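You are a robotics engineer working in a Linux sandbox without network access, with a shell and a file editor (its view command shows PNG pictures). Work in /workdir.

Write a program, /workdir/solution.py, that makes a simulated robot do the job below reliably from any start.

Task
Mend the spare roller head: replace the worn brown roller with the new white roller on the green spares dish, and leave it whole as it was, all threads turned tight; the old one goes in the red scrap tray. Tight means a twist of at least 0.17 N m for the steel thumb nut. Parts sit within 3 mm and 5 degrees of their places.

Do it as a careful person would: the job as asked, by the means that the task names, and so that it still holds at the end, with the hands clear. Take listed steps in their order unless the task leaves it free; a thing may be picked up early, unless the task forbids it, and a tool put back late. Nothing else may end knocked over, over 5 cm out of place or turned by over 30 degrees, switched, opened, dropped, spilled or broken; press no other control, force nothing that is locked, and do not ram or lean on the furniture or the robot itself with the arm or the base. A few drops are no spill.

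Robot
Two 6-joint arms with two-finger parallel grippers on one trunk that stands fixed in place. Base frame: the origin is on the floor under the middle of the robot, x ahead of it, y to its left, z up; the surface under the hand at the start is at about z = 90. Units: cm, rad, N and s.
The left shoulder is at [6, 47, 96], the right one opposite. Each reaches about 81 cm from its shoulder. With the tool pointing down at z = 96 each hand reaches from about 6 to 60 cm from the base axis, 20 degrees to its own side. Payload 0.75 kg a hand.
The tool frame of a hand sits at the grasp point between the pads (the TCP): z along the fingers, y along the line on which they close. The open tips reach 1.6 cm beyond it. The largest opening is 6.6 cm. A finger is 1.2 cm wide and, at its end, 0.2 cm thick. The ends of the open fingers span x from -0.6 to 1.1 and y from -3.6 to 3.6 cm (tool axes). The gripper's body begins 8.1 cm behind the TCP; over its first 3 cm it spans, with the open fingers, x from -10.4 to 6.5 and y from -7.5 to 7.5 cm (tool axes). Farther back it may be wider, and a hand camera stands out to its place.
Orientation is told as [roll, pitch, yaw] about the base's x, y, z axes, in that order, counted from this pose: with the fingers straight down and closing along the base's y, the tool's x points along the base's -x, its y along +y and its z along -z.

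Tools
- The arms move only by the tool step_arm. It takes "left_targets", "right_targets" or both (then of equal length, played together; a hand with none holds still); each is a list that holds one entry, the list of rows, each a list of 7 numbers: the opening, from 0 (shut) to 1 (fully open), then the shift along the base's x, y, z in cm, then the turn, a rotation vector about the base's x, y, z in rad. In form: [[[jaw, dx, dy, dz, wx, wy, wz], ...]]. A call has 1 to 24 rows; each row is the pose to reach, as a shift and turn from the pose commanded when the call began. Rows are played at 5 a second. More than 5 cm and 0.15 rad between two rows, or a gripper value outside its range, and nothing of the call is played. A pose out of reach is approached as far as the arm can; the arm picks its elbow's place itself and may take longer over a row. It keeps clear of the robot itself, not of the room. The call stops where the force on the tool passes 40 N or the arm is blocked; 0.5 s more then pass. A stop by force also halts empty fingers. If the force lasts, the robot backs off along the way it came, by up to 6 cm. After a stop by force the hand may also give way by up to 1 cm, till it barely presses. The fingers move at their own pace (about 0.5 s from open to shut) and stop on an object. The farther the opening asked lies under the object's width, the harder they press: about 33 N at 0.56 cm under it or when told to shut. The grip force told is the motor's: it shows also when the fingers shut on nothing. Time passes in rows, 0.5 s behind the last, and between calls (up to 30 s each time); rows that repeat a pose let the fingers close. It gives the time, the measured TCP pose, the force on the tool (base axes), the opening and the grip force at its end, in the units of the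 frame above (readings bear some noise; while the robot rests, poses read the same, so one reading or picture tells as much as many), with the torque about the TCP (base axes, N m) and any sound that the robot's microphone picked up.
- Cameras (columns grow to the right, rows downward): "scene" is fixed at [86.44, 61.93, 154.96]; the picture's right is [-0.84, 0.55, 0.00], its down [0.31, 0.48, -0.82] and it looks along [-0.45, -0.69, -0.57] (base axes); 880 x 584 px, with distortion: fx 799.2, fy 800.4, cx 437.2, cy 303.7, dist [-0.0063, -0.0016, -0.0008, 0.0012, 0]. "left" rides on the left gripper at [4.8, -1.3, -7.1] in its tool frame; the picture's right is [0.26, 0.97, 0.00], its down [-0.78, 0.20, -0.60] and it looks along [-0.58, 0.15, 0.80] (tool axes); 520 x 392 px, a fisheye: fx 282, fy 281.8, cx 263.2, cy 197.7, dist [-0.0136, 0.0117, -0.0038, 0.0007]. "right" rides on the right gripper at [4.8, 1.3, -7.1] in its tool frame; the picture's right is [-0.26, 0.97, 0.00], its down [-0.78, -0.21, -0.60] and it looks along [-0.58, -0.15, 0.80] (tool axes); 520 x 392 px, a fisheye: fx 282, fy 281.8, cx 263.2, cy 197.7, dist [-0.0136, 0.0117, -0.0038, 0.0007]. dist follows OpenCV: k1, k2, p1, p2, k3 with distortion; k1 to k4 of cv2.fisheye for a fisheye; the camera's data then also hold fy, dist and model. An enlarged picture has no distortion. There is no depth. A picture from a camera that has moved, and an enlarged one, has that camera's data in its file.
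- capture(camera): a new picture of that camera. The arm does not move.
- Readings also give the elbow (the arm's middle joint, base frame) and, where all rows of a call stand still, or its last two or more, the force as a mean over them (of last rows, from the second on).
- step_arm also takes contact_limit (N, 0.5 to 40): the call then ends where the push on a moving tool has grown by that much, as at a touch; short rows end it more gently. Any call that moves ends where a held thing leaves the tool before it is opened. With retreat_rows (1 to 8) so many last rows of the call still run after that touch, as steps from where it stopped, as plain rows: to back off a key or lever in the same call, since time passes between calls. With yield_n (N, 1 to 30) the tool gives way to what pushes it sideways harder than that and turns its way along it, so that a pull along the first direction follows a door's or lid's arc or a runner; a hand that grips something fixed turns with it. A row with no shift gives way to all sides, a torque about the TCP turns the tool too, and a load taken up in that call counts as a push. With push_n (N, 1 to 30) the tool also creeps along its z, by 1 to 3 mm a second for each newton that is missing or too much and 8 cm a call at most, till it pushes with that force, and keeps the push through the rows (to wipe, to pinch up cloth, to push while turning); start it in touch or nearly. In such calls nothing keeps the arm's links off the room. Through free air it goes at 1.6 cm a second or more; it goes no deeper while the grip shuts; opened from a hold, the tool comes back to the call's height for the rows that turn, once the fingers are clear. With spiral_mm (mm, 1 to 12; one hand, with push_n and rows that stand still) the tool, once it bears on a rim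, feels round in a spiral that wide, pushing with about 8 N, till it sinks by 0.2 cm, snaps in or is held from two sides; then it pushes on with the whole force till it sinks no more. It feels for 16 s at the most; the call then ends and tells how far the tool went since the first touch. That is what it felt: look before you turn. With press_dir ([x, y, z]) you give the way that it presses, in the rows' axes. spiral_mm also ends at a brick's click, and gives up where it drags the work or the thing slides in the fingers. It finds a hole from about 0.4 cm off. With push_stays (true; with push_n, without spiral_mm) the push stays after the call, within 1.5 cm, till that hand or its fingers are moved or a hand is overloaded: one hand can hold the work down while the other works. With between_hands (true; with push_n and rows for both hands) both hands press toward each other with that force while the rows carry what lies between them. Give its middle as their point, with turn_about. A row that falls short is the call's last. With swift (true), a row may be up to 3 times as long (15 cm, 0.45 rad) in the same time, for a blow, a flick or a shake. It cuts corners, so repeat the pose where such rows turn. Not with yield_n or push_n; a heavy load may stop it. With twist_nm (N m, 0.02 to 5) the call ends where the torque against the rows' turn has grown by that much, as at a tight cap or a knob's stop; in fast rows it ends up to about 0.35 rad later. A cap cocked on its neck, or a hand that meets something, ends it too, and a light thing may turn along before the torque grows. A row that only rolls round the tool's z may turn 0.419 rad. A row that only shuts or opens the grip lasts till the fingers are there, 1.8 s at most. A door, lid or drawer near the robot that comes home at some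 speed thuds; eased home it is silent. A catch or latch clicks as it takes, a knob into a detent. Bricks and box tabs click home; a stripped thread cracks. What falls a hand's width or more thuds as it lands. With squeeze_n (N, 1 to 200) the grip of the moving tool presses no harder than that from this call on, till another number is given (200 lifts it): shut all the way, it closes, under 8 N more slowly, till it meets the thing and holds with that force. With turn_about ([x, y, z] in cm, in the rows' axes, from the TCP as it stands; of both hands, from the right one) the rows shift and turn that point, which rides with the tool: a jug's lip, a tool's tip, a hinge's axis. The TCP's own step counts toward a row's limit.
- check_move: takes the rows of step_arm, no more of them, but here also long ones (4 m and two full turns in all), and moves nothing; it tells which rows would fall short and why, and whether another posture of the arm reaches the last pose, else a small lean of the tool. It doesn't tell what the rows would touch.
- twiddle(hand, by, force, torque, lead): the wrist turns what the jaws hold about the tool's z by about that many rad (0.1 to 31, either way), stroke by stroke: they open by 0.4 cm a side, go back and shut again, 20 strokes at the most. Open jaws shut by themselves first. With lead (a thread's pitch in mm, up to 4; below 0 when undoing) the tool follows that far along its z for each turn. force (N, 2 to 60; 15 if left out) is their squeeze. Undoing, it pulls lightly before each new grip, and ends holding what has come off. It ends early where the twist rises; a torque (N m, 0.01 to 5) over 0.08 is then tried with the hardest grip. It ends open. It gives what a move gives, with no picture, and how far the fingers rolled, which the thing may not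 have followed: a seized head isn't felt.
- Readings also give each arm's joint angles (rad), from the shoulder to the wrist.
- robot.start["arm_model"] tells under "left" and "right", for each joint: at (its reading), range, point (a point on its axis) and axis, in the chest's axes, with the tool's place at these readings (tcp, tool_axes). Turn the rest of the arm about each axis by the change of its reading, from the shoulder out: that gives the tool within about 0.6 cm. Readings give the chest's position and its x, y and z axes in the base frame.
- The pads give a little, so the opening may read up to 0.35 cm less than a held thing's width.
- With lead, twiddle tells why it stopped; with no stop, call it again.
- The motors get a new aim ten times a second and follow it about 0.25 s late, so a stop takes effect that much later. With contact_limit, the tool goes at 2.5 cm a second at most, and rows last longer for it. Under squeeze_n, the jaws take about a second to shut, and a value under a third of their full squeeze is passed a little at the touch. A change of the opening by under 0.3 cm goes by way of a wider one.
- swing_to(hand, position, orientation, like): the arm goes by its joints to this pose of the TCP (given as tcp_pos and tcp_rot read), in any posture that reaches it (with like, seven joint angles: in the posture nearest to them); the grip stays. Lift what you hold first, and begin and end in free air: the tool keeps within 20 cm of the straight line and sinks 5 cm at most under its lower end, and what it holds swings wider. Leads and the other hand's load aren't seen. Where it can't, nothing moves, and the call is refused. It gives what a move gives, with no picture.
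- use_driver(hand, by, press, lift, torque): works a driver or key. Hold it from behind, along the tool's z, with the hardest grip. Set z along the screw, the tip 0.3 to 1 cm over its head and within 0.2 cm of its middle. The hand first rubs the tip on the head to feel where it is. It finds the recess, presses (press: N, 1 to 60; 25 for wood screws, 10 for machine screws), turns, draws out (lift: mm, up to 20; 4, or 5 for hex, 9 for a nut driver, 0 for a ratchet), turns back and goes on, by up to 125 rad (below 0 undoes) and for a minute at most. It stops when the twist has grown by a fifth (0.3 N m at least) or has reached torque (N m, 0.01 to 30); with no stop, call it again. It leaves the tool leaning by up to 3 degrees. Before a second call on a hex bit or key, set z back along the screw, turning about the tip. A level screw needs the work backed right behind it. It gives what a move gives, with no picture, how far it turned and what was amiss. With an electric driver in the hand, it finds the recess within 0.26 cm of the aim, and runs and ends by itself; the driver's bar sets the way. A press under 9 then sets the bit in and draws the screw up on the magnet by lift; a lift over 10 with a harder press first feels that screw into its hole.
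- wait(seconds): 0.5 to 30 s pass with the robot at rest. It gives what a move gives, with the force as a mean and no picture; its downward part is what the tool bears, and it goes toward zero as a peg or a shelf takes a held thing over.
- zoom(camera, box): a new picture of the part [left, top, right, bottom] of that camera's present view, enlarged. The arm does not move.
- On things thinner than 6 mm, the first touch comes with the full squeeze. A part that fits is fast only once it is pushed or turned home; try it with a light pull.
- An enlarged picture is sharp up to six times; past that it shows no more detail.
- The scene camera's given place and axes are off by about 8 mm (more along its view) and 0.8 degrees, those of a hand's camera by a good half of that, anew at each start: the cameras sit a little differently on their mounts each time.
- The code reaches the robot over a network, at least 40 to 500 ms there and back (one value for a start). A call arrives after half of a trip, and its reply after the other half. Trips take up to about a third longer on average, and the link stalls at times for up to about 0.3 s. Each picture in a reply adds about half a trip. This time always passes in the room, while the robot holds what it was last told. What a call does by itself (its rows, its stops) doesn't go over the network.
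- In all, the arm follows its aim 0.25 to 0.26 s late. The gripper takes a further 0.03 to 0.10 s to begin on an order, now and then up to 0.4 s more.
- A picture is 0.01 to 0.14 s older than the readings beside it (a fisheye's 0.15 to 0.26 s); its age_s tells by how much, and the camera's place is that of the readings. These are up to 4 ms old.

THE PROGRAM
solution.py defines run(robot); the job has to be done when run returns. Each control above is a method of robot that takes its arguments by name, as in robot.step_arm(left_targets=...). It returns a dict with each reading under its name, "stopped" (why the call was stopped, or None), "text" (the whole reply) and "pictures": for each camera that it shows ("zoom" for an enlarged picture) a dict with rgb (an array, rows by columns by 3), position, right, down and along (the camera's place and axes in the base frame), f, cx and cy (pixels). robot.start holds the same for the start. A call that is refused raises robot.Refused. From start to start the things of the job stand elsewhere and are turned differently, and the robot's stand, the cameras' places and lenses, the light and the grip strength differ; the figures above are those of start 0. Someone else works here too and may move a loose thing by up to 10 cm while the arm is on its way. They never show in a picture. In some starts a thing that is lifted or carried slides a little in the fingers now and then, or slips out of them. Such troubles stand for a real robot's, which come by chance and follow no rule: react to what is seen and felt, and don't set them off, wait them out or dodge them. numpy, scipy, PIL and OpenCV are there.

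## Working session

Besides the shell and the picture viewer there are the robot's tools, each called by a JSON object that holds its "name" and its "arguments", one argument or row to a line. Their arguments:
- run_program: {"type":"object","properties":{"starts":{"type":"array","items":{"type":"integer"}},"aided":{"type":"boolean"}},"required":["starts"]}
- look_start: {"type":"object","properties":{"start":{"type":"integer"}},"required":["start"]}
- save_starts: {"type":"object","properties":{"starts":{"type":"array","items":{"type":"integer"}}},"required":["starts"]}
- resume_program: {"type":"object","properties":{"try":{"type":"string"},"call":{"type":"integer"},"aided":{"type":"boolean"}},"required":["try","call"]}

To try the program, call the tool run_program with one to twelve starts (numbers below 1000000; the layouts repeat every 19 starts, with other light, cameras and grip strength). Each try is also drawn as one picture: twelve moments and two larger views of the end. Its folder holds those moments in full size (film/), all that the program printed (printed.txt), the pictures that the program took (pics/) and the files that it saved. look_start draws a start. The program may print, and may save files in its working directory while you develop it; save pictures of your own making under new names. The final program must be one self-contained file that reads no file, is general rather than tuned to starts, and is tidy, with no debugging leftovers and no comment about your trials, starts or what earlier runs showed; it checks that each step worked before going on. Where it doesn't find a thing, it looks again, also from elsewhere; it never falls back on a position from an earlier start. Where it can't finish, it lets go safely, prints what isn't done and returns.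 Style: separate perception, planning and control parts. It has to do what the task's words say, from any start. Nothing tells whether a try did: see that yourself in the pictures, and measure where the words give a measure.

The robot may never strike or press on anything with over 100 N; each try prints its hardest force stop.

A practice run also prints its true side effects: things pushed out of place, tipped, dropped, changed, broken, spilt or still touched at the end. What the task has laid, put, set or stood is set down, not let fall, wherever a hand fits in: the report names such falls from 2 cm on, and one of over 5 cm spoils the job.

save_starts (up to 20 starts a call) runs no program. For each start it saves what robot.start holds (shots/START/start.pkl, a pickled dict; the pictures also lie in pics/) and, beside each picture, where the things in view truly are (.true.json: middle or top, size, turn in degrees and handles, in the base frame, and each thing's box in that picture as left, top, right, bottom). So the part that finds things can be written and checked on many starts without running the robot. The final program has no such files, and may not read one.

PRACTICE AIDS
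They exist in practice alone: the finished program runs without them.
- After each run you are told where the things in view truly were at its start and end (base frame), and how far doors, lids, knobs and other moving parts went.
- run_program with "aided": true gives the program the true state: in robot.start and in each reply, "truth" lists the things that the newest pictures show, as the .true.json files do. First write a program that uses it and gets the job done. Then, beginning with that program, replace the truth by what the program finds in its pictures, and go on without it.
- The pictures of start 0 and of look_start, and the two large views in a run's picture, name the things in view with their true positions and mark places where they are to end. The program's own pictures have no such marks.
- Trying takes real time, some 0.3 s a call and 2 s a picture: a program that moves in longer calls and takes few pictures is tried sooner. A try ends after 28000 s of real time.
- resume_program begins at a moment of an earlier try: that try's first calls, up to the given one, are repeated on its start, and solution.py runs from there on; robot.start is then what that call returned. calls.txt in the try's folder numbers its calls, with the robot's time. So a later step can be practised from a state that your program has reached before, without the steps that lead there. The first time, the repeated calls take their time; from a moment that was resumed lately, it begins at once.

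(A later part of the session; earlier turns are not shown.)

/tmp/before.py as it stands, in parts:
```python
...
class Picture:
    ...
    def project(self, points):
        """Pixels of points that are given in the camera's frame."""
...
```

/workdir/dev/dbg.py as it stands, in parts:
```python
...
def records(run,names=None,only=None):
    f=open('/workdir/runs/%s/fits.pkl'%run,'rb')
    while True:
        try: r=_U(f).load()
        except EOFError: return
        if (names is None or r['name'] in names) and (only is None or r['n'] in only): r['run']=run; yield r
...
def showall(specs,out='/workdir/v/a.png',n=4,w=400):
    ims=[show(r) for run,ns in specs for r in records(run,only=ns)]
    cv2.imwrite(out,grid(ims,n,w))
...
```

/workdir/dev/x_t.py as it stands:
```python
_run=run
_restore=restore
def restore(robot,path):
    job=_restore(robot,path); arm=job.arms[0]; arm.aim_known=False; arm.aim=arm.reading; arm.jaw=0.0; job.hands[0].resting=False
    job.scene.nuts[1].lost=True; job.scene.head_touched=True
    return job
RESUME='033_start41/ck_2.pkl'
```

```bash
cd /workdir; cat runs/038_start58/printed.txt; cat dev/x_common.py; cat dev/build.sh; grep -n "def zoom" -A32 solution.py; for f in 019_left 020_zoom 021_zoom 023_zoom; do cat runs/040_start58/pics/$f.json; echo; done
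```

```text
Setback: the cover did not stay where it was put.
Setback: the cover is nowhere to be seen.
Setback: the cover is nowhere to be seen.
Setback: the cover is not where it was.
Setback: the cover is nowhere to be seen.
Not done: take the cover off (the cover is nowhere to be seen); take the rotor plate off; put the worn roller in the scrap tray; put the new roller on; put the rotor plate on; put the cover on; screw the thumb nut on tight; screw the thumb nut on tight; check that the worn roller is in the scrap tray


# ---- dev only ----
import pickle,time,traceback
LOG=open('log.txt','w'); np.set_printoptions(precision=3,suppress=True,linewidth=200)
T0=time.time(); LINK=[None]; TRUE={}
def say(*a):
    l=LINK[0]
    if a[0] in('STEP','SETBACK') and l:
        a=(*a,'| call',l.n,'t %.0f real %.0f'%(l.readings['time_s'],time.time()-T0)); tr()
    print(*a,file=LOG,flush=True)
def extra(r): return [l for l in r['text'].split('\n') if not l.startswith(('left','right','chest','time'))]
_call=Link.call; Link.n=0
def _counted(self,name,**a):
    LINK[0]=self
    r=_call(self,name,**a); self.n+=1
    if self.readings['time_s']>DEADLINE: raise RuntimeError('deadline')
    if r.get('truth'): TRUE['now']=(self.n,[t for t in r['truth'] if 'centre' in t and any(k in t['name'] for k in('roller','nut','cover','plate','tray'))])
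    if 'sound' in r.get('text','') or 'heard' in r.get('text',''): say('   SOUND',self.n,[l[:150] for l in extra(r) if 'sound' in l or 'heard' in l])
    if r.get('stopped'): say('   STOP',self.n,r['stopped'][:150])
    return r
Link.call=_counted
def tr():
    if TRUE: say('   truth#%d'%TRUE['now'][0],' '.join('%s%s/%d/%d'%(t['name'].split()[-1] if 'brown' not in t['name'] else 'brown',tuple(t['centre']),t['yaw'],t['tilt']) for t in TRUE['now'][1]).replace(', ',','))
class _P(pickle.Pickler):
    def persistent_id(self,o):
        if callable(o) and getattr(o,'__module__',0)==__name__ and globals().get(getattr(o,'__name__',''),0) is o: return 'C'+o.__name__
        if o is ROBOT[0]: return 'R'
class _U(pickle.Unpickler):
    def persistent_load(self,p): return ROBOT[0] if p=='R' else globals()[p[1:]]
ROBOT=[None]
def checkpoint(job,name):
    link=job.arms[0].link; ROBOT[0]=link.robot; r=link.readings
    link.readings={k:v for k,v in r.items() if k not in('pictures','truth')}
    with open('ck_%s.pkl'%name,'wb') as f: _P(f).dump(job)
def restore(robot,path):
    ROBOT[0]=robot
    job=_U(open('/workdir/runs/'+path,'rb')).load(); job.arms[0].link.readings=robot.start; LINK[0]=job.arms[0].link
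    return job
RESUME=None; LAST=99; DEADLINE=1700
def run(robot):
    job,first=(restore(robot,RESUME),int(RESUME.split('_')[-1][:-4])) if RESUME else (Job(robot),0)
    LINK[0]=job.arms[0].link
    try:
        for i,(task,step) in list(enumerate(job.steps()))[first:LAST]:
            say('STEP',i,task); checkpoint(job,i)
            trouble=job.persist(step)
            if trouble: say('GAVE UP',trouble); print('gave up',i,trouble); break
        say('STEP','end'); job.finish()
    except BaseException: say(traceback.format_exc()); print('crash')
# record the inputs of the fits for offline replay
_init=Picture.__init__
def _init2(self,data,contrast=1.0): _init(self,data,contrast); self.contrast=contrast
Picture.__init__=_init2
def _gs(self):
    d=dict(self.__dict__); d.pop('tones'); d['rgb']=cv2.imencode('.png',d['rgb'])[1]; return d
def _ss(self,d):
    self.__dict__.update(d); self.rgb=cv2.imdecode(d['rgb'],1)
    self.tones=self.contrast*cv2.GaussianBlur(np.sqrt(self.rgb.astype(np.float32)+8),(0,0),0.7)
Picture.__getstate__=_gs; Picture.__setstate__=_ss
def _vgs(self): return (self.picture,self.camera,self.others)
def _vss(self,s): self.__init__(*s)
View.__getstate__=_vgs; View.__setstate__=_vss
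REC=open('fits.pkl','wb'); NREC=[0]
def _rec(f):
    def g(*a):
        r=f(*a); say('   #%d'%NREC[0],f.__name__) if r is None and f.__name__=='fit_head' else 0
        _P(REC).dump(dict(n=NREC[0],name=f.__name__,args=a,res=r,truth=TRUE.get('now'),call=LINK[0].n)); REC.flush(); NREC[0]+=1
        return r
    return g
for _n in('fit_head','fit_part','fit_on_seat','fit_load','find_tray','likely_places','likely_perches','tinted_places'): globals()[_n]=_rec(globals()[_n])
_fh=find_head
def find_head(view,solids):
    global fit_head
    keep,fit_head=fit_head,fit_head.__closure__[0].cell_contents
    try: return _rec(_fh)(view,solids)
    finally: fit_head=keep
_say=say
def say(*a):
    if TRUE and isinstance(a[0],str):
        if a[0].startswith(('   stroke','   grip ')) or a[0]=='   grip': a=(*a,' '.join('%.1f/%d'%(t['centre'][2],t['yaw']) for t in TRUE['now'][1] if 'nut' in t['name'] and t['centre'][2]>97))
    if isinstance(a[0],str) and a[0].startswith(('   head','   seat','   part','   load','   tray','   find_head')): a=(*a,'#%d'%(NREC[0]-1))
    _say(*a)
#!/bin/bash
# build.sh [extra.py]: concatenates the modules (and an experiment) into solution.py
cd /workdir/dev; cat m[0-9]*.py $1 > ../solution.py; python3 -m py_compile ../solution.py && echo built
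1665:    def zoom(self, point, radius, contrast=1.0):
1666-        """An enlarged picture of a ball around a point, which is given in the camera's frame."""
1667-        lens = self.lens
1668-        half = np.clip(lens.focal[0] * radius / np.linalg.norm(point), 45, 150)
1669-        middle = lens.project(np.asarray(point)).clip(half, np.array([lens.width, lens.height]) - half)
1670-        box = [int(v) for v in (*(middle - half), *(middle + half))]
1671-        return Picture(self.link.call("zoom", camera=self.side, box=box)["pictures"]["zoom"], contrast)
1672-
1673-    def swing(self, target):
1674-        """Go by the joints to a pose as read, which also makes the commanded pose known."""
1675-        angles = Rotation.from_matrix(target[:3, :3] @ TOOL_DOWN).as_euler("xyz")
1676-        self.link.call("swing_to", hand=self.side, position=target[:3, 3].tolist(), orientation=angles.tolist(),
1677-                       like=self.value("joint angles").tolist())
1678-        self.aim, self.aim_known = target, True
1679-
1680-    def send(self, aims, jaws=None, **options):
1681-        """Play commanded poses as rows; tell why the call was stopped, if it was."""
1682-        jaws = [self.jaw] * len(aims) if jaws is None else jaws
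1683-        rows = [[min(jaw / FULL_OPENING, 1.0), *pose_error(aim, self.aim).tolist()] for jaw, aim in zip(jaws, aims)]
1684-        for before, row in zip(rows, rows[1:]):
1685-            if np.linalg.norm(np.subtract(row[4:], before[4:])) > np.pi:
1686-                row[4:] = (row[4:] - 2 * np.pi * unit(np.array(row[4:]))).tolist()
1687-        lead = pose_error(self.aim, self.reading)
1688-        stopped = self.link.call("step_arm", **{f"{self.side}_targets": [rows]}, **options)["stopped"]
1689-        self.aim, self.jaw = aims[-1], jaws[-1]
1690-        behind = pose_error(self.aim, self.reading)
1691-        if not stopped and (np.linalg.norm(behind[:3]) > 5 or np.linalg.norm(behind[3:]) > 0.3):
1692-            stopped = "held up short of its aim"
1693-        if stopped:
1694-            self.aim, self.aim_known = shifted(self.reading, lead), False
1695-        return stopped
1696-
1697-    def move(self, aims, jaws=None, **options):
{"position": [22.11, 15.56, 119.38], "right": [0.0559, 0.9983, -0.015], "down": [0.8254, -0.0378, 0.5633], "along": [0.5618, -0.044, -0.8261], "f": 282.0, "cx": 263.2, "cy": 197.7, "fy": 281.8, "dist": [-0.0136, 0.0117, -0.0038, 0.0007], "model": "fisheye", "age_s": 0.25}
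{"position": [22.08, 15.58, 119.38], "right": [0.0559, 0.9983, -0.0149], "down": [0.8253, -0.0378, 0.5635], "along": [0.5619, -0.0439, -0.826], "f": 300.1, "cx": 643.4, "cy": 643.4, "age_s": 0.244}
{"position": [22.07, 15.59, 119.38], "right": [0.0559, 0.9983, -0.0149], "down": [0.8253, -0.0378, 0.5635], "along": [0.562, -0.0439, -0.826], "f": 304.3, "cx": 652.2, "cy": 652.2, "age_s": 0.237}
{"position": [22.07, 15.6, 119.38], "right": [0.0559, 0.9983, -0.0149], "down": [0.8253, -0.0378, 0.5636], "along": [0.562, -0.0439, -0.8259], "f": 1033.2, "cx": -21.2, "cy": 936.6, "age_s": 0.223}
```

```bash
cd /workdir/dev; echo 'LAST=1' > x_t.py; ./build.sh "x_common.py x_t.py"; grep -n "say(" m38_eye.py m70_job.py | cut -c1-220
```

```text
built
m38_eye.py:92:        say('   glare %.2f %.2f' % (picture.glare(rays), plain.glare(rays)))
m38_eye.py:121:        say('   head sup %.2f %d' % (fit.support, fit.count), error[:3], np.degrees(error[3:]), scene.head_touched)
m38_eye.py:139:        say('   seat', part.name, 'sup %.2f' % fit.support, fit.count, as_vector(inverse(seat) @ fit.place), colour_of(picture, part, fit.place, others))
m38_eye.py:163:        say('   part', part.name, 'sup %.2f' % fit.support, fit.count, 'tilt %.2f' % tilt_of(seen), part.middle(seen), pose_error(seen, place), colour_of(picture, part, fit.place, others))
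m38_eye.py:215:        say('   vivid', near.sum(), view.vivid[near].sum())
m38_eye.py:223:        say('   load', part.name, 'sup %.2f' % fit.support, fit.count, as_vector(inverse(arm.mount @ arm.hold) @ fit.place), arm.opening)
m70_job.py:35:            say('STEP', index, task)
m70_job.py:51:                say('SETBACK', setback)
```

{"name": "run_program", "arguments": {
  "starts": [58,59,35,207,206,62],
  "aided": true
}}

```text
start 58: the program ran to its end; ended at 58 s after 35 calls; force stops 0; side effects: none; picture: runs/041_start58/film.png
truly, at the start (base frame, cm): white roller middle [42.8, 0.3, 91.1], turned 45.0 degrees; white roller middle [34.1, 13.2, 94.7], turned -90.0 degrees; white roller middle [34.1, 16.8, 94.7], turned -90.0 degrees; black rotor plate middle [33.0, 15.0, 96.8], turned -90.0 degrees; clear head cover middle [33.0, 15.0, 97.0], turned -90.0 degrees; steel thumb nut middle [33.0, 20.2, 98.2], turned -90.0 degrees; steel thumb nut middle [33.0, 9.8, 98.2], turned -90.0 degrees; worn brown roller middle [30.9, 15.0, 94.7], turned -90.0 degrees; red scrap tray top [35.2, -10.1, 90.4], turned -76.0 degrees; spare roller head middle [33.0, 15.0, 94.2], turned -90.0 degrees; pump plug middle [45.7, -32.7, 107.0], turned -90.0 degrees; green spares dish middle [31.1, 2.1, 90.4], turned -116.0 degrees; red scrap tray middle [35.2, -10.1, 91.2], turned -76.0 degrees; laptop memory module middle [58.6, 9.3, 90.5], turned 72.0 degrees; memory module middle [60.1, 11.0, 90.2], turned -99.0 degrees; memory module middle [63.3, 13.7, 90.1], turned -99.0 degrees
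truly, at the end (base frame, cm): white roller middle [42.8, 0.3, 91.1], turned 45.0 degrees; white roller middle [34.1, 13.2, 94.7], turned -90.0 degrees; white roller middle [34.1, 16.8, 94.7], turned -90.0 degrees; black rotor plate middle [33.0, 15.0, 96.8], turned -90.0 degrees; clear head cover middle [33.0, 15.0, 97.0], turned -90.0 degrees; steel thumb nut middle [33.0, 20.2, 98.2], turned -90.0 degrees; steel thumb nut middle [33.0, 9.8, 98.2], turned -90.0 degrees; red scrap tray top [35.2, -10.1, 90.4], turned -76.0 degrees; pump plug middle [45.7, -32.7, 107.0], turned -90.0 degrees; spare roller head middle [33.0, 15.0, 94.2], turned -90.0 degrees; red scrap tray middle [35.2, -10.1, 91.2], turned -76.0 degrees; green spares dish middle [31.1, 2.1, 90.4], turned -116.0 degrees; memory module middle [63.8, 39.1, 93.3], turned -116.0 degrees; memory module middle [62.9, 42.2, 91.9], turned -116.0 degrees; memory module middle [63.5, 41.0, 91.9], turned -116.0 degrees; flow cell middle [66.8, 27.2, 94.3], turned -112.0 degrees

start 59: the program ran to its end; ended at 73 s after 29 calls; force stops 0; side effects: none; picture: runs/041_start59/film.png
truly, at the start (base frame, cm): white roller middle [36.3, 2.5, 91.1], turned -154.0 degrees; white roller middle [34.1, 16.8, 94.7], turned -90.0 degrees; black rotor plate middle [33.0, 15.0, 96.8], turned -90.0 degrees; clear head cover middle [33.0, 15.0, 97.0], turned -90.0 degrees; steel thumb nut middle [33.0, 20.2, 98.2], turned -90.0 degrees; steel thumb nut middle [33.0, 9.8, 98.2], turned -90.0 degrees; worn brown roller middle [30.9, 15.0, 94.7], turned -90.0 degrees; red scrap tray top [42.6, -8.2, 90.4], turned -70.0 degrees; spare roller head middle [33.0, 15.0, 94.2], turned -90.0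 degrees; green spares dish middle [29.5, 2.5, 90.4], turned -90.0 degrees; red scrap tray middle [42.6, -8.2, 91.2], turned -70.0 degrees; pump plug middle [45.7, -32.7, 107.0], turned -90.0 degrees; laptop memory module middle [58.6, 9.3, 90.5], turned 72.0 degrees; memory module middle [60.1, 11.0, 90.2], turned -99.0 degrees; memory module middle [63.3, 13.7, 90.1], turned -99.0 degrees; thin PTFE tubing middle [68.2, 22.3, 97.2]
truly, at the end (base frame, cm): white roller middle [36.3, 2.5, 91.1], turned -154.0 degrees; white roller middle [34.1, 16.8, 94.7], turned -90.0 degrees; black rotor plate middle [33.0, 15.0, 96.8], turned -90.0 degrees; clear head cover middle [33.0, 15.0, 97.0], turned -90.0 degrees; steel thumb nut middle [33.0, 20.2, 98.2], turned -90.0 degrees; steel thumb nut middle [33.0, 9.8, 98.2], turned -90.0 degrees; worn brown roller middle [30.9, 15.0, 94.7], turned -90.0 degrees; red scrap tray top [42.6, -8.2, 90.4], turned -70.0 degrees; pump plug middle [45.7, -32.7, 107.0], turned -90.0 degrees; spare roller head middle [33.0, 15.0, 94.2], turned -90.0 degrees; red scrap tray middle [42.6, -8.2, 91.2], turned -70.0 degrees; green spares dish middle [29.5, 2.5, 90.4], turned -90.0 degrees; memory module middle [63.8, 39.1, 93.3], turned -116.0 degrees; memory module middle [62.9, 42.2, 91.9], turned -116.0 degrees

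start 35: the program ran to its end; ended at 69 s after 38 calls; force stops 0; side effects: none; picture: runs/041_start35/film.png
truly, at the start (base frame, cm): white roller middle [38.5, -16.6, 91.1], turned 98.0 degrees; white roller middle [39.1, 3.2, 94.7], turned -90.0 degrees; white roller middle [39.1, 6.8, 94.7], turned -90.0 degrees; black rotor plate middle [38.0, 5.0, 96.8], turned -90.0 degrees; clear head cover middle [38.0, 5.0, 97.0], turned -90.0 degrees; steel thumb nut middle [38.0, 10.2, 98.2], turned -90.0 degrees; steel thumb nut middle [38.0, -0.2, 98.2], turned -90.0 degrees; worn brown roller middle [35.9, 5.0, 94.7], turned -90.0 degrees; red scrap tray top [46.1, -20.0, 90.4], turned -101.0 degrees; green spares dish middle [32.8, -7.0, 90.4], turned -84.0 degrees; spare roller head middle [38.0, 5.0, 94.2], turned -90.0 degrees; red scrap tray middle [46.1, -20.0, 91.2], turned -101.0 degrees; pump plug middle [50.7, -42.7, 107.0], turned -90.0 degrees; laptop memory module middle [63.6, -0.7, 90.5], turned 72.0 degrees
truly, at the end (base frame, cm): white roller middle [38.5, -16.6, 91.1], turned 98.0 degrees; white roller middle [39.1, 3.2, 94.7], turned -90.0 degrees; white roller middle [39.1, 6.8, 94.7], turned -90.0 degrees; black rotor plate middle [38.0, 5.0, 96.8], turned -90.0 degrees; clear head cover middle [38.0, 5.0, 97.0], turned -90.0 degrees; steel thumb nut middle [38.0, 10.2, 98.2], turned -90.0 degrees; steel thumb nut middle [38.0, -0.2, 98.2], turned -90.0 degrees; worn brown roller middle [35.9, 5.0, 94.7], turned -90.0 degrees; red scrap tray top [46.1, -20.0, 90.4], turned -101.0 degrees; pump plug middle [50.7, -42.7, 107.0], turned -90.0 degrees; red scrap tray middle [46.1, -20.0, 91.2], turned -101.0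 degrees; green spares dish middle [32.8, -7.0, 90.4], turned -84.0 degrees; spare roller head middle [38.0, 5.0, 94.2], turned -90.0 degrees

start 207: the program ran to its end; ended at 61 s after 29 calls; force stops 0; side effects: none; picture: runs/041_start207/film.png
truly, at the start (base frame, cm): white roller middle [51.8, 19.2, 91.1], turned 137.0 degrees; white roller middle [39.1, 18.2, 94.7], turned -90.0 degrees; white roller middle [39.1, 21.8, 94.7], turned -90.0 degrees; black rotor plate middle [38.0, 20.0, 96.8], turned -90.0 degrees; clear head cover middle [38.0, 20.0, 97.0], turned -90.0 degrees; steel thumb nut middle [38.0, 25.2, 98.2], turned -90.0 degrees; steel thumb nut middle [38.0, 14.8, 98.2], turned -90.0 degrees; worn brown roller middle [35.9, 20.0, 94.7], turned -90.0 degrees; red scrap tray top [44.9, -3.5, 90.4], turned -58.0 degrees; spare roller head middle [38.0, 20.0, 94.2], turned -90.0 degrees; pump plug middle [50.7, -27.7, 107.0], turned -90.0 degrees; green spares dish middle [33.8, 7.1, 90.4], turned -91.0 degrees; memory module middle [68.8, 44.1, 93.3], turned -116.0 degrees; memory module middle [67.9, 47.2, 91.9], turned -116.0 degrees; memory module middle [68.5, 46.0, 91.9], turned -116.0 degrees; memory module middle [69.9, 43.7, 92.0], turned -116.0 degrees
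truly, at the end (base frame, cm): white roller middle [51.8, 19.2, 91.1], turned 137.0 degrees; white roller middle [39.1, 18.2, 94.7], turned -90.0 degrees; white roller middle [39.1, 21.8, 94.7], turned -90.0 degrees; black rotor plate middle [38.0, 20.0, 96.8], turned -90.0 degrees; clear head cover middle [38.0, 20.0, 97.0], turned -90.0 degrees; steel thumb nut middle [38.0, 25.2, 98.2], turned -90.0 degrees; steel thumb nut middle [38.0, 14.8, 98.2], turned -90.0 degrees; worn brown roller middle [35.9, 20.0, 94.7], turned -90.0 degrees; red scrap tray top [44.9, -3.5, 90.4], turned -58.0 degrees; pump plug middle [50.7, -27.7, 107.0], turned -90.0 degrees; spare roller head middle [38.0, 20.0, 94.2], turned -90.0 degrees; green spares dish middle [33.8, 7.1, 90.4], turned -91.0 degrees; red scrap tray middle [44.9, -3.5, 91.2], turned -58.0 degrees

start 206: the program ran to its end; ended at 103 s after 56 calls; force stops 0; side effects: none; picture: runs/041_start206/film.png
truly, at the start (base frame, cm): white roller middle [38.5, -16.6, 91.1], turned 98.0 degrees; white roller middle [39.1, 3.2, 94.7], turned -90.0 degrees; white roller middle [39.1, 6.8, 94.7], turned -90.0 degrees; black rotor plate middle [38.0, 5.0, 96.8], turned -90.0 degrees; clear head cover middle [38.0, 5.0, 97.0], turned -90.0 degrees; steel thumb nut middle [38.0, 10.2, 98.2], turned -90.0 degrees; steel thumb nut middle [38.0, -0.2, 98.2], turned -90.0 degrees; worn brown roller middle [35.9, 5.0, 94.7], turned -90.0 degrees; red scrap tray top [46.1, -20.0, 90.4], turned -101.0 degrees; spare roller head middle [38.0, 5.0, 94.2], turned -90.0 degrees; green spares dish middle [32.8, -7.0, 90.4], turned -84.0 degrees; red scrap tray middle [46.1, -20.0, 91.2], turned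 -101.0 degrees; pump plug middle [50.7, -42.7, 107.0], turned -90.0 degrees; laptop memory module middle [63.6, -0.7, 90.5], turned 72.0 degrees; memory module middle [65.1, 1.0, 90.2], turned -99.0 degrees
truly, at the end (base frame, cm): white roller middle [38.5, -16.6, 91.1], turned 98.0 degrees; white roller middle [39.1, 3.2, 94.7], turned -90.0 degrees; white roller middle [39.1, 6.8, 94.7], turned -90.0 degrees; black rotor plate middle [38.0, 5.0, 96.8], turned -90.0 degrees; clear head cover middle [38.0, 5.0, 97.0], turned -90.0 degrees; steel thumb nut middle [38.0, 10.2, 98.2], turned -90.0 degrees; steel thumb nut middle [38.0, -0.2, 98.2], turned -90.0 degrees; worn brown roller middle [35.9, 5.0, 94.7], turned -90.0 degrees; red scrap tray top [46.1, -20.0, 90.4], turned -101.0 degrees; pump plug middle [50.7, -42.7, 107.0], turned -90.0 degrees; red scrap tray middle [46.1, -20.0, 91.2], turned -101.0 degrees; green spares dish middle [32.8, -7.0, 90.4], turned -84.0 degrees; spare roller head middle [38.0, 5.0, 94.2], turned -90.0 degrees

start 62: the program ran to its end; ended at 67 s after 29 calls; force stops 0; side effects: none; picture: runs/041_start62/film.png
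truly, at the start (base frame, cm): white roller middle [52.9, 7.2, 91.1], turned 156.0 degrees; white roller middle [49.1, 21.8, 94.7], turned -90.0 degrees; black rotor plate middle [48.0, 20.0, 96.8], turned -90.0 degrees; clear head cover middle [48.0, 20.0, 97.0], turned -90.0 degrees; steel thumb nut middle [48.0, 25.2, 98.2], turned -90.0 degrees; steel thumb nut middle [48.0, 14.8, 98.2], turned -90.0 degrees; red scrap tray top [50.7, -3.1, 90.4], turned -86.0 degrees; spare roller head middle [48.0, 20.0, 94.2], turned -90.0 degrees; green spares dish middle [45.3, 7.8, 90.4], turned -86.0 degrees; pump plug middle [60.7, -27.7, 107.0], turned -90.0 degrees; red scrap tray middle [50.7, -3.1, 91.2], turned -86.0 degrees
truly, at the end (base frame, cm): white roller middle [52.9, 7.2, 91.1], turned 156.0 degrees; white roller middle [49.1, 21.8, 94.7], turned -90.0 degrees; black rotor plate middle [48.0, 20.0, 96.8], turned -90.0 degrees; clear head cover middle [48.0, 20.0, 97.0], turned -90.0 degrees; steel thumb nut middle [48.0, 25.2, 98.2], turned -90.0 degrees; steel thumb nut middle [48.0, 14.8, 98.2], turned -90.0 degrees; worn brown roller middle [45.9, 20.0, 94.7], turned -90.0 degrees; red scrap tray top [50.7, -3.1, 90.4], turned -86.0 degrees; spare roller head middle [48.0, 20.0, 94.2], turned -90.0 degrees; pump plug middle [60.7, -27.7, 107.0], turned -90.0 degrees; green spares dish middle [45.3, 7.8, 90.4], turned -86.0 degrees
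```

```bash
cd /workdir; cp dev/final_039.py solution.py; for s in 58 59 35 207 206 62; do echo "== $s"; grep -v "head sup\|truth" runs/041_start$s/log.txt | cut -c1-200; done
```

```text
== 58
STEP 0 find the head, the new roller and the scrap tray | call 0 t 0 real 0
   find_head 185 #-1
mount left 0.9884953999853807 [-0.003  0.323  0.295  0.006  0.002 -0.001]
   tray fit 0.76 127 [35.825 -8.975 89.981] #2
   tray fit 0.76 127 [ 35.079 -10.164  89.997] #2
   tray fit 0.52 145 [34.932 -9.302 90.04 ] #2
      fit same 0.65 183
      fit resting 0.60 184 tilt 1.57
      fit leaning 0.72 190 tilt 0.74 z 90.12
   part new roller sup 0.65 183 tilt 1.57 [ 20.539 -14.307  90.984] [ 2.162  0.436  0.137 -0.048 -3.14   0.005] [110. 112. 105.] #6
      fit same 0.60 187
      fit resting 0.60 187 tilt 1.57
      fit leaning 0.63 178 tilt 1.56 z 89.81
   part new roller sup 0.60 187 tilt 1.57 [ 20.575 -12.229  90.788] [ 2.21   0.322 -0.004 -0.007 -3.14   0.076] [126. 129. 119.] #7
   glare 0.39 0.38
      fit same 0.15 188
      fit resting 0.14 178 tilt 1.57
      fit leaning 0.16 178 tilt 1.39 z 90.04
   part new roller sup 0.15 188 tilt 1.57 [21.125 21.309 90.739] [ 2.029  0.163 -0.051  0.156 -3.092 -0.471] [192.  199.  189.5] #8
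   glare 0.58 0.60
      fit same 0.70 176
      fit leaning 0.79 177 tilt 0.06 z 90.43
   part new roller sup 0.79 177 tilt 0.06 [42.638  0.856 91.58 ] [-0.365  0.25   0.392 -0.034 -0.049 -0.007] [255. 255. 255.] #10
   glare 0.48 0.12
      fit same 0.67 176
      fit resting 0.67 176 tilt 0.01
      fit leaning 0.81 167 tilt 0.54 z 90.30
   part new roller sup 0.81 167 tilt 0.54 [43.243  0.616 91.651] [ 0.938 -0.619  0.227 -0.39  -0.378 -0.034] [255. 255. 254.] #11
STEP end | call 33 t 54 real 112
== 59
STEP 0 find the head, the new roller and the scrap tray | call 0 t 0 real 0
   find_head 290 #-1
mount left 0.9721662098487784 [-0.162 -0.429  0.241  0.01  -0.001 -0.002]
   tray fit 0.65 325 [42.104 -8.155 89.67 ] #6
   tray fit 0.49 347 [41.587 -6.483 89.717] #6
   tray fit 0.65 324 [42.064 -8.043 89.8  ] #6
      fit same 0.91 176
   part new roller sup 0.91 176 tilt 0.01 [36.308  3.186 91.052] [-0.108  0.107 -0.032 -0.003 -0.007 -0.002] [254.  254.5 254. ] #9
      fit same 0.52 176
      fit resting 0.65 176 tilt 0.01
      fit leaning 0.87 176 tilt 0.01 z 90.32
   part new roller sup 0.87 176 tilt 0.01 [36.576  2.781 91.432] [ 0.246 -0.393  0.38   0.004  0.01   0.003] [254. 254. 254.] #10
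STEP end | call 27 t 67 real 118
== 35
STEP 0 find the head, the new roller and the scrap tray | call 0 t 0 real 0
   find_head 371 #-1
mount left 0.973225291958639 [-0.706  0.017 -0.456  0.005 -0.001  0.004]
   tray fit 0.58 217 [ 46.488 -19.807  89.68 ] #2
   tray fit 0.56 219 [ 46.424 -19.719  89.733] #2
   tray fit 0.46 218 [ 46.157 -17.541  89.7  ] #2
      fit same 0.89 177
   part new roller sup 0.89 177 tilt 0.01 [ 38.696 -16.13   91.127] [-0.319  0.464  0.176  0.004  0.007 -0.017] [189. 185. 174.] #5
mount right 0.9434482894915684 [ 0.069  0.17  -0.26  -0.007  0.004 -0.006]
      fit same 0.80 175
   part new roller sup 0.80 175 tilt 0.02 [ 38.493 -16.432  91.128] [-0.187 -0.288  0.001  0.013 -0.008  0.004] [244. 236. 230.] #8
STEP end | call 36 t 66 real 120
== 207
STEP 0 find the head, the new roller and the scrap tray | call 0 t 0 real 0
   find_head 392 #-1
mount left 0.9733470401617168 [-0.12   0.231  0.123  0.001 -0.001  0.005]
   tray fit 0.67 119 [44.924 -2.587 89.946] #2
   tray fit 0.62 122 [44.843 -2.539 89.808] #2
   tray fit 0.61 123 [44.306 -4.002 89.923] #2
      fit same 0.88 176
   part new roller sup 0.88 176 tilt 0.01 [51.088 19.011 91.288] [-0.146  0.012  0.115 -0.001  0.005 -0.001] [222. 221. 211.] #5
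      fit same 0.90 176
   part new roller sup 0.90 176 tilt 0.01 [51.382 19.004 91.305] [ 0.312 -0.014  0.017 -0.008 -0.011 -0.002] [254. 254. 254.] #6
STEP end | call 27 t 56 real 97
== 206
STEP 0 find the head, the new roller and the scrap tray | call 0 t 0 real 0
   find_head 377 #-1
mount left 0.9779651819626487 [ 0.173 -0.177 -0.262 -0.     0.006  0.005]
      fit same 0.57 196
      fit resting 0.65 196 tilt 1.57
      fit leaning 0.72 181 tilt 1.53 z 90.20
   part new roller sup 0.65 196 tilt 1.57 [ 26.819 -22.792  90.813] [ 2.144  0.581  0.017 -0.227  3.114  0.296] [104.5 100.5  89. ] #7
      fit same 0.47 198
      fit resting 0.29 177 tilt 1.57
      fit leaning 0.52 188 tilt 0.73 z 90.21
   part new roller sup 0.47 198 tilt 1.57 [ 26.984 -25.862  90.724] [ 2.065  0.565 -0.037 -0.297  3.101  0.342] [157. 150. 136.] #8
      fit same 0.47 177
      fit resting 0.46 177 tilt 1.59
      fit leaning 0.53 180 tilt 1.52 z 90.15
   part new roller sup 0.47 177 tilt 1.59 [ 28.455 -10.796  90.802] [ 2.246 -0.043  0.034 -0.148  3.11   0.266] [213.  195.  155.5] #9
   tray fit 0.56 313 [ 46.582 -20.186  89.938] #9
   tray fit 0.55 315 [ 46.229 -19.513  90.462] #9
   tray fit 0.57 313 [ 46.594 -20.195  89.935] #9
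mount right 0.9470713871315369 [ 0.527  0.069  0.041 -0.007 -0.003  0.001]
      fit same 0.04 177
      fit resting 0.04 177 tilt 1.57
      fit leaning 0.22 176 tilt 1.33 z 90.55
   part new roller sup 0.22 176 tilt 1.33 [ 25.076 -22.923  91.575] [-3.909 -0.234  0.497  0.297  1.091 -2.864] [143.  135.  125.5] #13
      fit same 0.59 61
      fit resting 0.60 60 tilt 1.57
      fit leaning 0.85 113 tilt 1.43 z 89.76
   part new roller sup 0.85 113 tilt 1.71 [42.389  8.578 90.692] [ 2.238  0.463  0.069 -0.232  2.949  0.543] [107. 118. 123.] #15
      fit same 0.60 28
      fit resting 0.51 10 tilt 0.00
      fit leaning 0.95 89 tilt 1.86 z 89.56
   part new roller sup 0.95 89 tilt 1.28 [41.843  7.889 90.631] [-2.687 -0.812 -0.524  0.295  2.29  -1.974] [104. 106. 106.] #16
      fit same 0.19 177
      fit resting 0.23 177 tilt 1.57
      fit leaning 0.53 168 tilt 0.65 z 89.66
   part new roller sup 0.53 168 tilt 0.65 [35.008 65.761 91.017] [-0.385  0.794 -0.621  2.514 -0.044 -1.85 ] [122. 110.  98.] #18
      fit same 0.74 176
   part new roller sup 0.74 176 tilt 0.00 [ 38.149 -16.302  91.074] [-0.101  0.027 -0.075  0.007 -0.001  0.001] [253. 253. 249.] #20
      fit same 0.76 175
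   part new roller sup 0.76 175 tilt 0.01 [ 38.598 -16.435  91.058] [ 0.453 -0.126 -0.016  0.011 -0.006  0.002] [250. 244. 237.] #21
STEP end | call 54 t 100 real 193
== 62
STEP 0 find the head, the new roller and the scrap tray | call 0 t 0 real 0
   find_head 282 #-1
mount left 0.9467391468170769 [ 0.069  0.043 -0.171 -0.003  0.004  0.003]
   tray fit 0.54 327 [49.541 -3.671 89.488] #2
   tray fit 0.44 352 [48.53  -3.669 89.468] #2
   tray fit 0.54 327 [49.532 -3.665 89.494] #2
      fit same 0.69 176
      fit resting 0.58 176 tilt 0.02
      fit leaning 0.90 176 tilt 0.04 z 90.30
   part new roller sup 0.90 176 tilt 0.04 [53.006  7.503 91.431] [ 0.024  0.09   0.435 -0.002 -0.037 -0.005] [178. 177. 174.] #7
      fit same 0.82 176
   part new roller sup 0.82 176 tilt 0.01 [53.147  7.458 91.317] [ 0.107 -0.03  -0.115  0.007 -0.007  0.004] [190. 188. 185.] #8
STEP end | call 27 t 63 real 122
```

```bash
cd /workdir/dev; cat > /tmp/a.py <<'E'
exec(open('/workdir/dev/dbg.py').read())
showall([('041_start58',[6,7,8,10,11]),('041_start206',[7,8,9,15,16,18]),('041_start59',[9])],n=4,w=480)
for r in records('041_start58',only=[6,7,10,11]):
    p=r['args'][0].picture; print(r['n'],p.width,p.height,p.focal,p.centre,p.model, r['res'].place[:3,3], p.project(r['res'].place[:3,3]))
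E
python /tmp/a.py
```

```text
6 520 520 [300.1 300.1] [642.9 642.9] None [-29.696 -18.239  21.682] [231.877 390.455]
7 520 520 [304.3 304.3] [651.7 651.7] None [-27.605 -18.4    21.826] [266.831 395.167]
10 520 520 [1372.1 1372.1] [458.4 748.9] None [ -3.407 -10.491  29.387] [299.301 259.049]
11 520 392 [282.  281.8] [262.7 197.2] fisheye [ 0.267 -6.401 20.214] [266.309 110.883]
```

View /workdir/v/a.png

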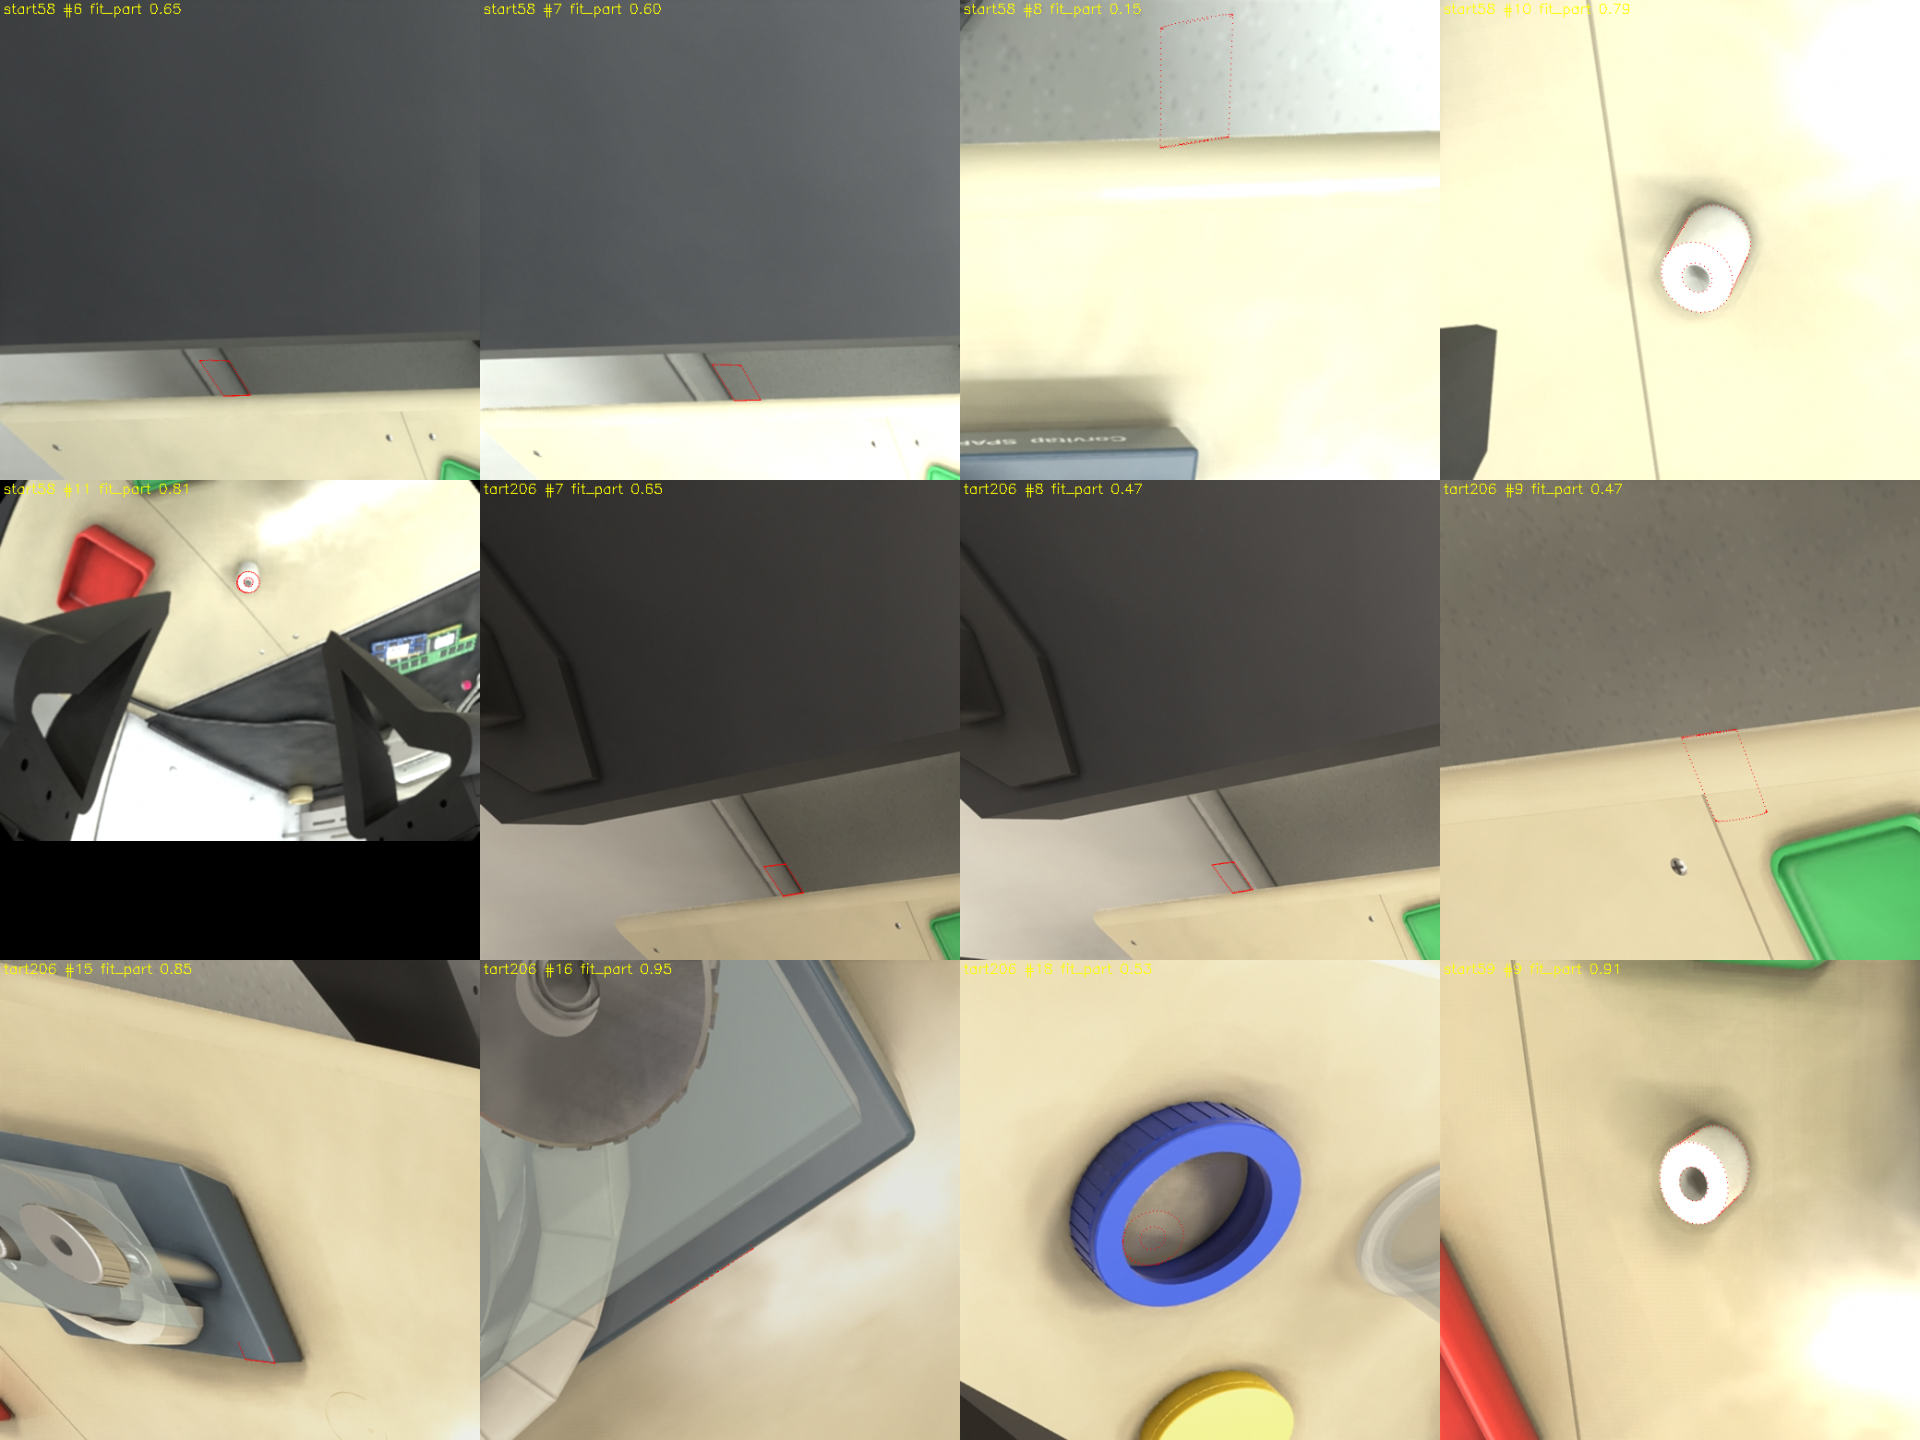

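```bash
cd /workdir; ls -la runs/*/fits.pkl | awk '{print $5, $9}' | awk '{s+=$1; print} END {print s}' | tail -70 | tr '\n' ';'; grep -n "def is_white" -B1 -A8 solution.py; grep -n "def is_brown" -A5 solution.py; sed -n 345,394p solution.py; nproc; free -g
```

```text
22441060 runs/026_start0/fits.pkl;22217307 runs/026_start10/fits.pkl;19298052 runs/026_start12/fits.pkl;13614553 runs/026_start18/fits.pkl;87694083 runs/026_start3/fits.pkl;27060251 runs/026_start7/fits.pkl;35611660 runs/027_start10/fits.pkl;8595901 runs/027_start11/fits.pkl;45893521 runs/027_start14/fits.pkl;52554861 runs/027_start18/fits.pkl;26881809 runs/027_start2/fits.pkl;30510065 runs/027_start8/fits.pkl;275475 runs/028_start11/fits.pkl;26557050 runs/029_start11/fits.pkl;23427388 runs/029_start14/fits.pkl;35213554 runs/029_start18/fits.pkl;56436146 runs/029_start4/fits.pkl;40841452 runs/029_start8/fits.pkl;24900192 runs/029_start9/fits.pkl;1087472 runs/030_start11/fits.pkl;20845645 runs/031_start19/fits.pkl;24611060 runs/031_start20/fits.pkl;28039322 runs/031_start21/fits.pkl;25903284 runs/031_start22/fits.pkl;21328619 runs/031_start23/fits.pkl;29973255 runs/031_start24/fits.pkl;26086961 runs/031_start25/fits.pkl;24502116 runs/031_start26/fits.pkl;20952023 runs/031_start27/fits.pkl;22875705 runs/031_start28/fits.pkl;23350706 runs/031_start29/fits.pkl;25362313 runs/031_start30/fits.pkl;78403759 runs/032_start13/fits.pkl;31964970 runs/032_start16/fits.pkl;23358435 runs/032_start18/fits.pkl;21762927 runs/032_start2/fits.pkl;28514089 runs/032_start27/fits.pkl;70812592 runs/032_start3/fits.pkl;51784605 runs/032_start5/fits.pkl;49163199 runs/032_start9/fits.pkl;26149464 runs/033_start31/fits.pkl;22813780 runs/033_start32/fits.pkl;23724759 runs/033_start33/fits.pkl;22016098 runs/033_start34/fits.pkl;22058759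 runs/033_start35/fits.pkl;20566243 runs/033_start36/fits.pkl;27156168 runs/033_start37/fits.pkl;23188513 runs/033_start38/fits.pkl;24349663 runs/033_start39/fits.pkl;22454476 runs/033_start40/fits.pkl;62757740 runs/033_start41/fits.pkl;20807638 runs/033_start42/fits.pkl;556552 runs/034_start37/fits.pkl;93891932 runs/035_start41/fits.pkl;35164753 runs/036_start41/fits.pkl;6604994 runs/041_start206/fits.pkl;2151648 runs/041_start207/fits.pkl;2709933 runs/041_start35/fits.pkl;3543581 runs/041_start58/fits.pkl;3385145 runs/041_start59/fits.pkl;2648586 runs/041_start62/fits.pkl;1719407862;342-
343:def is_white(colour):
344-    return colour is not None and colour.min() > max(0.7 * colour.max(), 80)
345-
346-
347-def is_grey(colour):
348-    return colour is not None and colour.min() + 10 > 0.6 * colour.max()
349-
350-
351-class Part:
339:def is_brown(colour):
340-    return colour is not None and colour[2] < 0.7 * colour[0] and colour[1] > 0.45 * colour[0]
341-
342-
343-def is_white(colour):
344-    return colour is not None and colour.min() > max(0.7 * colour.max(), 80)


def is_grey(colour):
    return colour is not None and colour.min() + 10 > 0.6 * colour.max()


class Part:
    """A loose part: where it belongs on the head, and where it is.

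    It is either `seated`, `rise` above its seat, or at `place`. If it is `lost`, it has to be sought near there,
    and is taken to have about the `heading` that it last had.
    `misses` lists where it was sought in vain, and `failed_grips` the tool's poses that did not get it.
    A grip is the height of the pads' middle over the part's underside, and the width between them;
    `grip_offsets` are the places along its y at which it may be gripped.
    `tilts` are the angles from upright at which it rests, and from `loose_tilts` it tips into one of those;
    past `most_tilt` it is not met or looks the same.
    `turn_period` is 0 if it is round; `may_be` tells whether it may have a colour; searches sample it by `grain`.
    """

    turn_period, contrast, grain, most_tilt, may_be = 0.0, 1.0, 0.1, np.pi, staticmethod(is_grey)
    grip_offsets = (0,)

    def __init__(self, x, y, seated=True):
        self.seat = pose((x, y, self.seat_z))
        self.rims = np.concatenate([points for solid in self.shape() for points, _ in solid.samples(UP, 0.1)])
        self.seated, self.rise, self.place, self.lost = seated, 0.0, None, False
        self.heading, self.misses, self.failed_grips = 0.0, [], []

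    def middle(self, place):
        return apply(place, UP * self.height / 2)

    def outline(self, place):
        return apply(place, self.rims)

    def lowest(self, place):
        return self.outline(place)[:, 2].min()

    def stance(self, tilt):
        """The part's pose on a level surface, tipped about its y, with its middle over the origin."""
        tipped = pose(rotation=turn((0, tilt, 0))) @ pose(-UP * self.height / 2)
        return raised(tipped, -self.lowest(tipped))

    def stances(self, tilt):
        """That pose, turned about the vertical in all ways that look different."""
        period = 2 * np.pi if np.sin(tilt) > 0.1 else self.turn_period
        return turned(self.stance(tilt), period, min(np.pi / 8, 1.0 / self.radius))

    def attitudes(self):
        """The part's poses with its middle at the origin, leaning in all ways."""
        step, centred = min(0.35, 0.42 / np.sqrt(self.radius) + 0.1), pose(-UP * self.height / 2)
2
               total        used        free      shared  buff/cache   available
Mem:               3           0           3           0           0           3
Swap:              0           0           0
```

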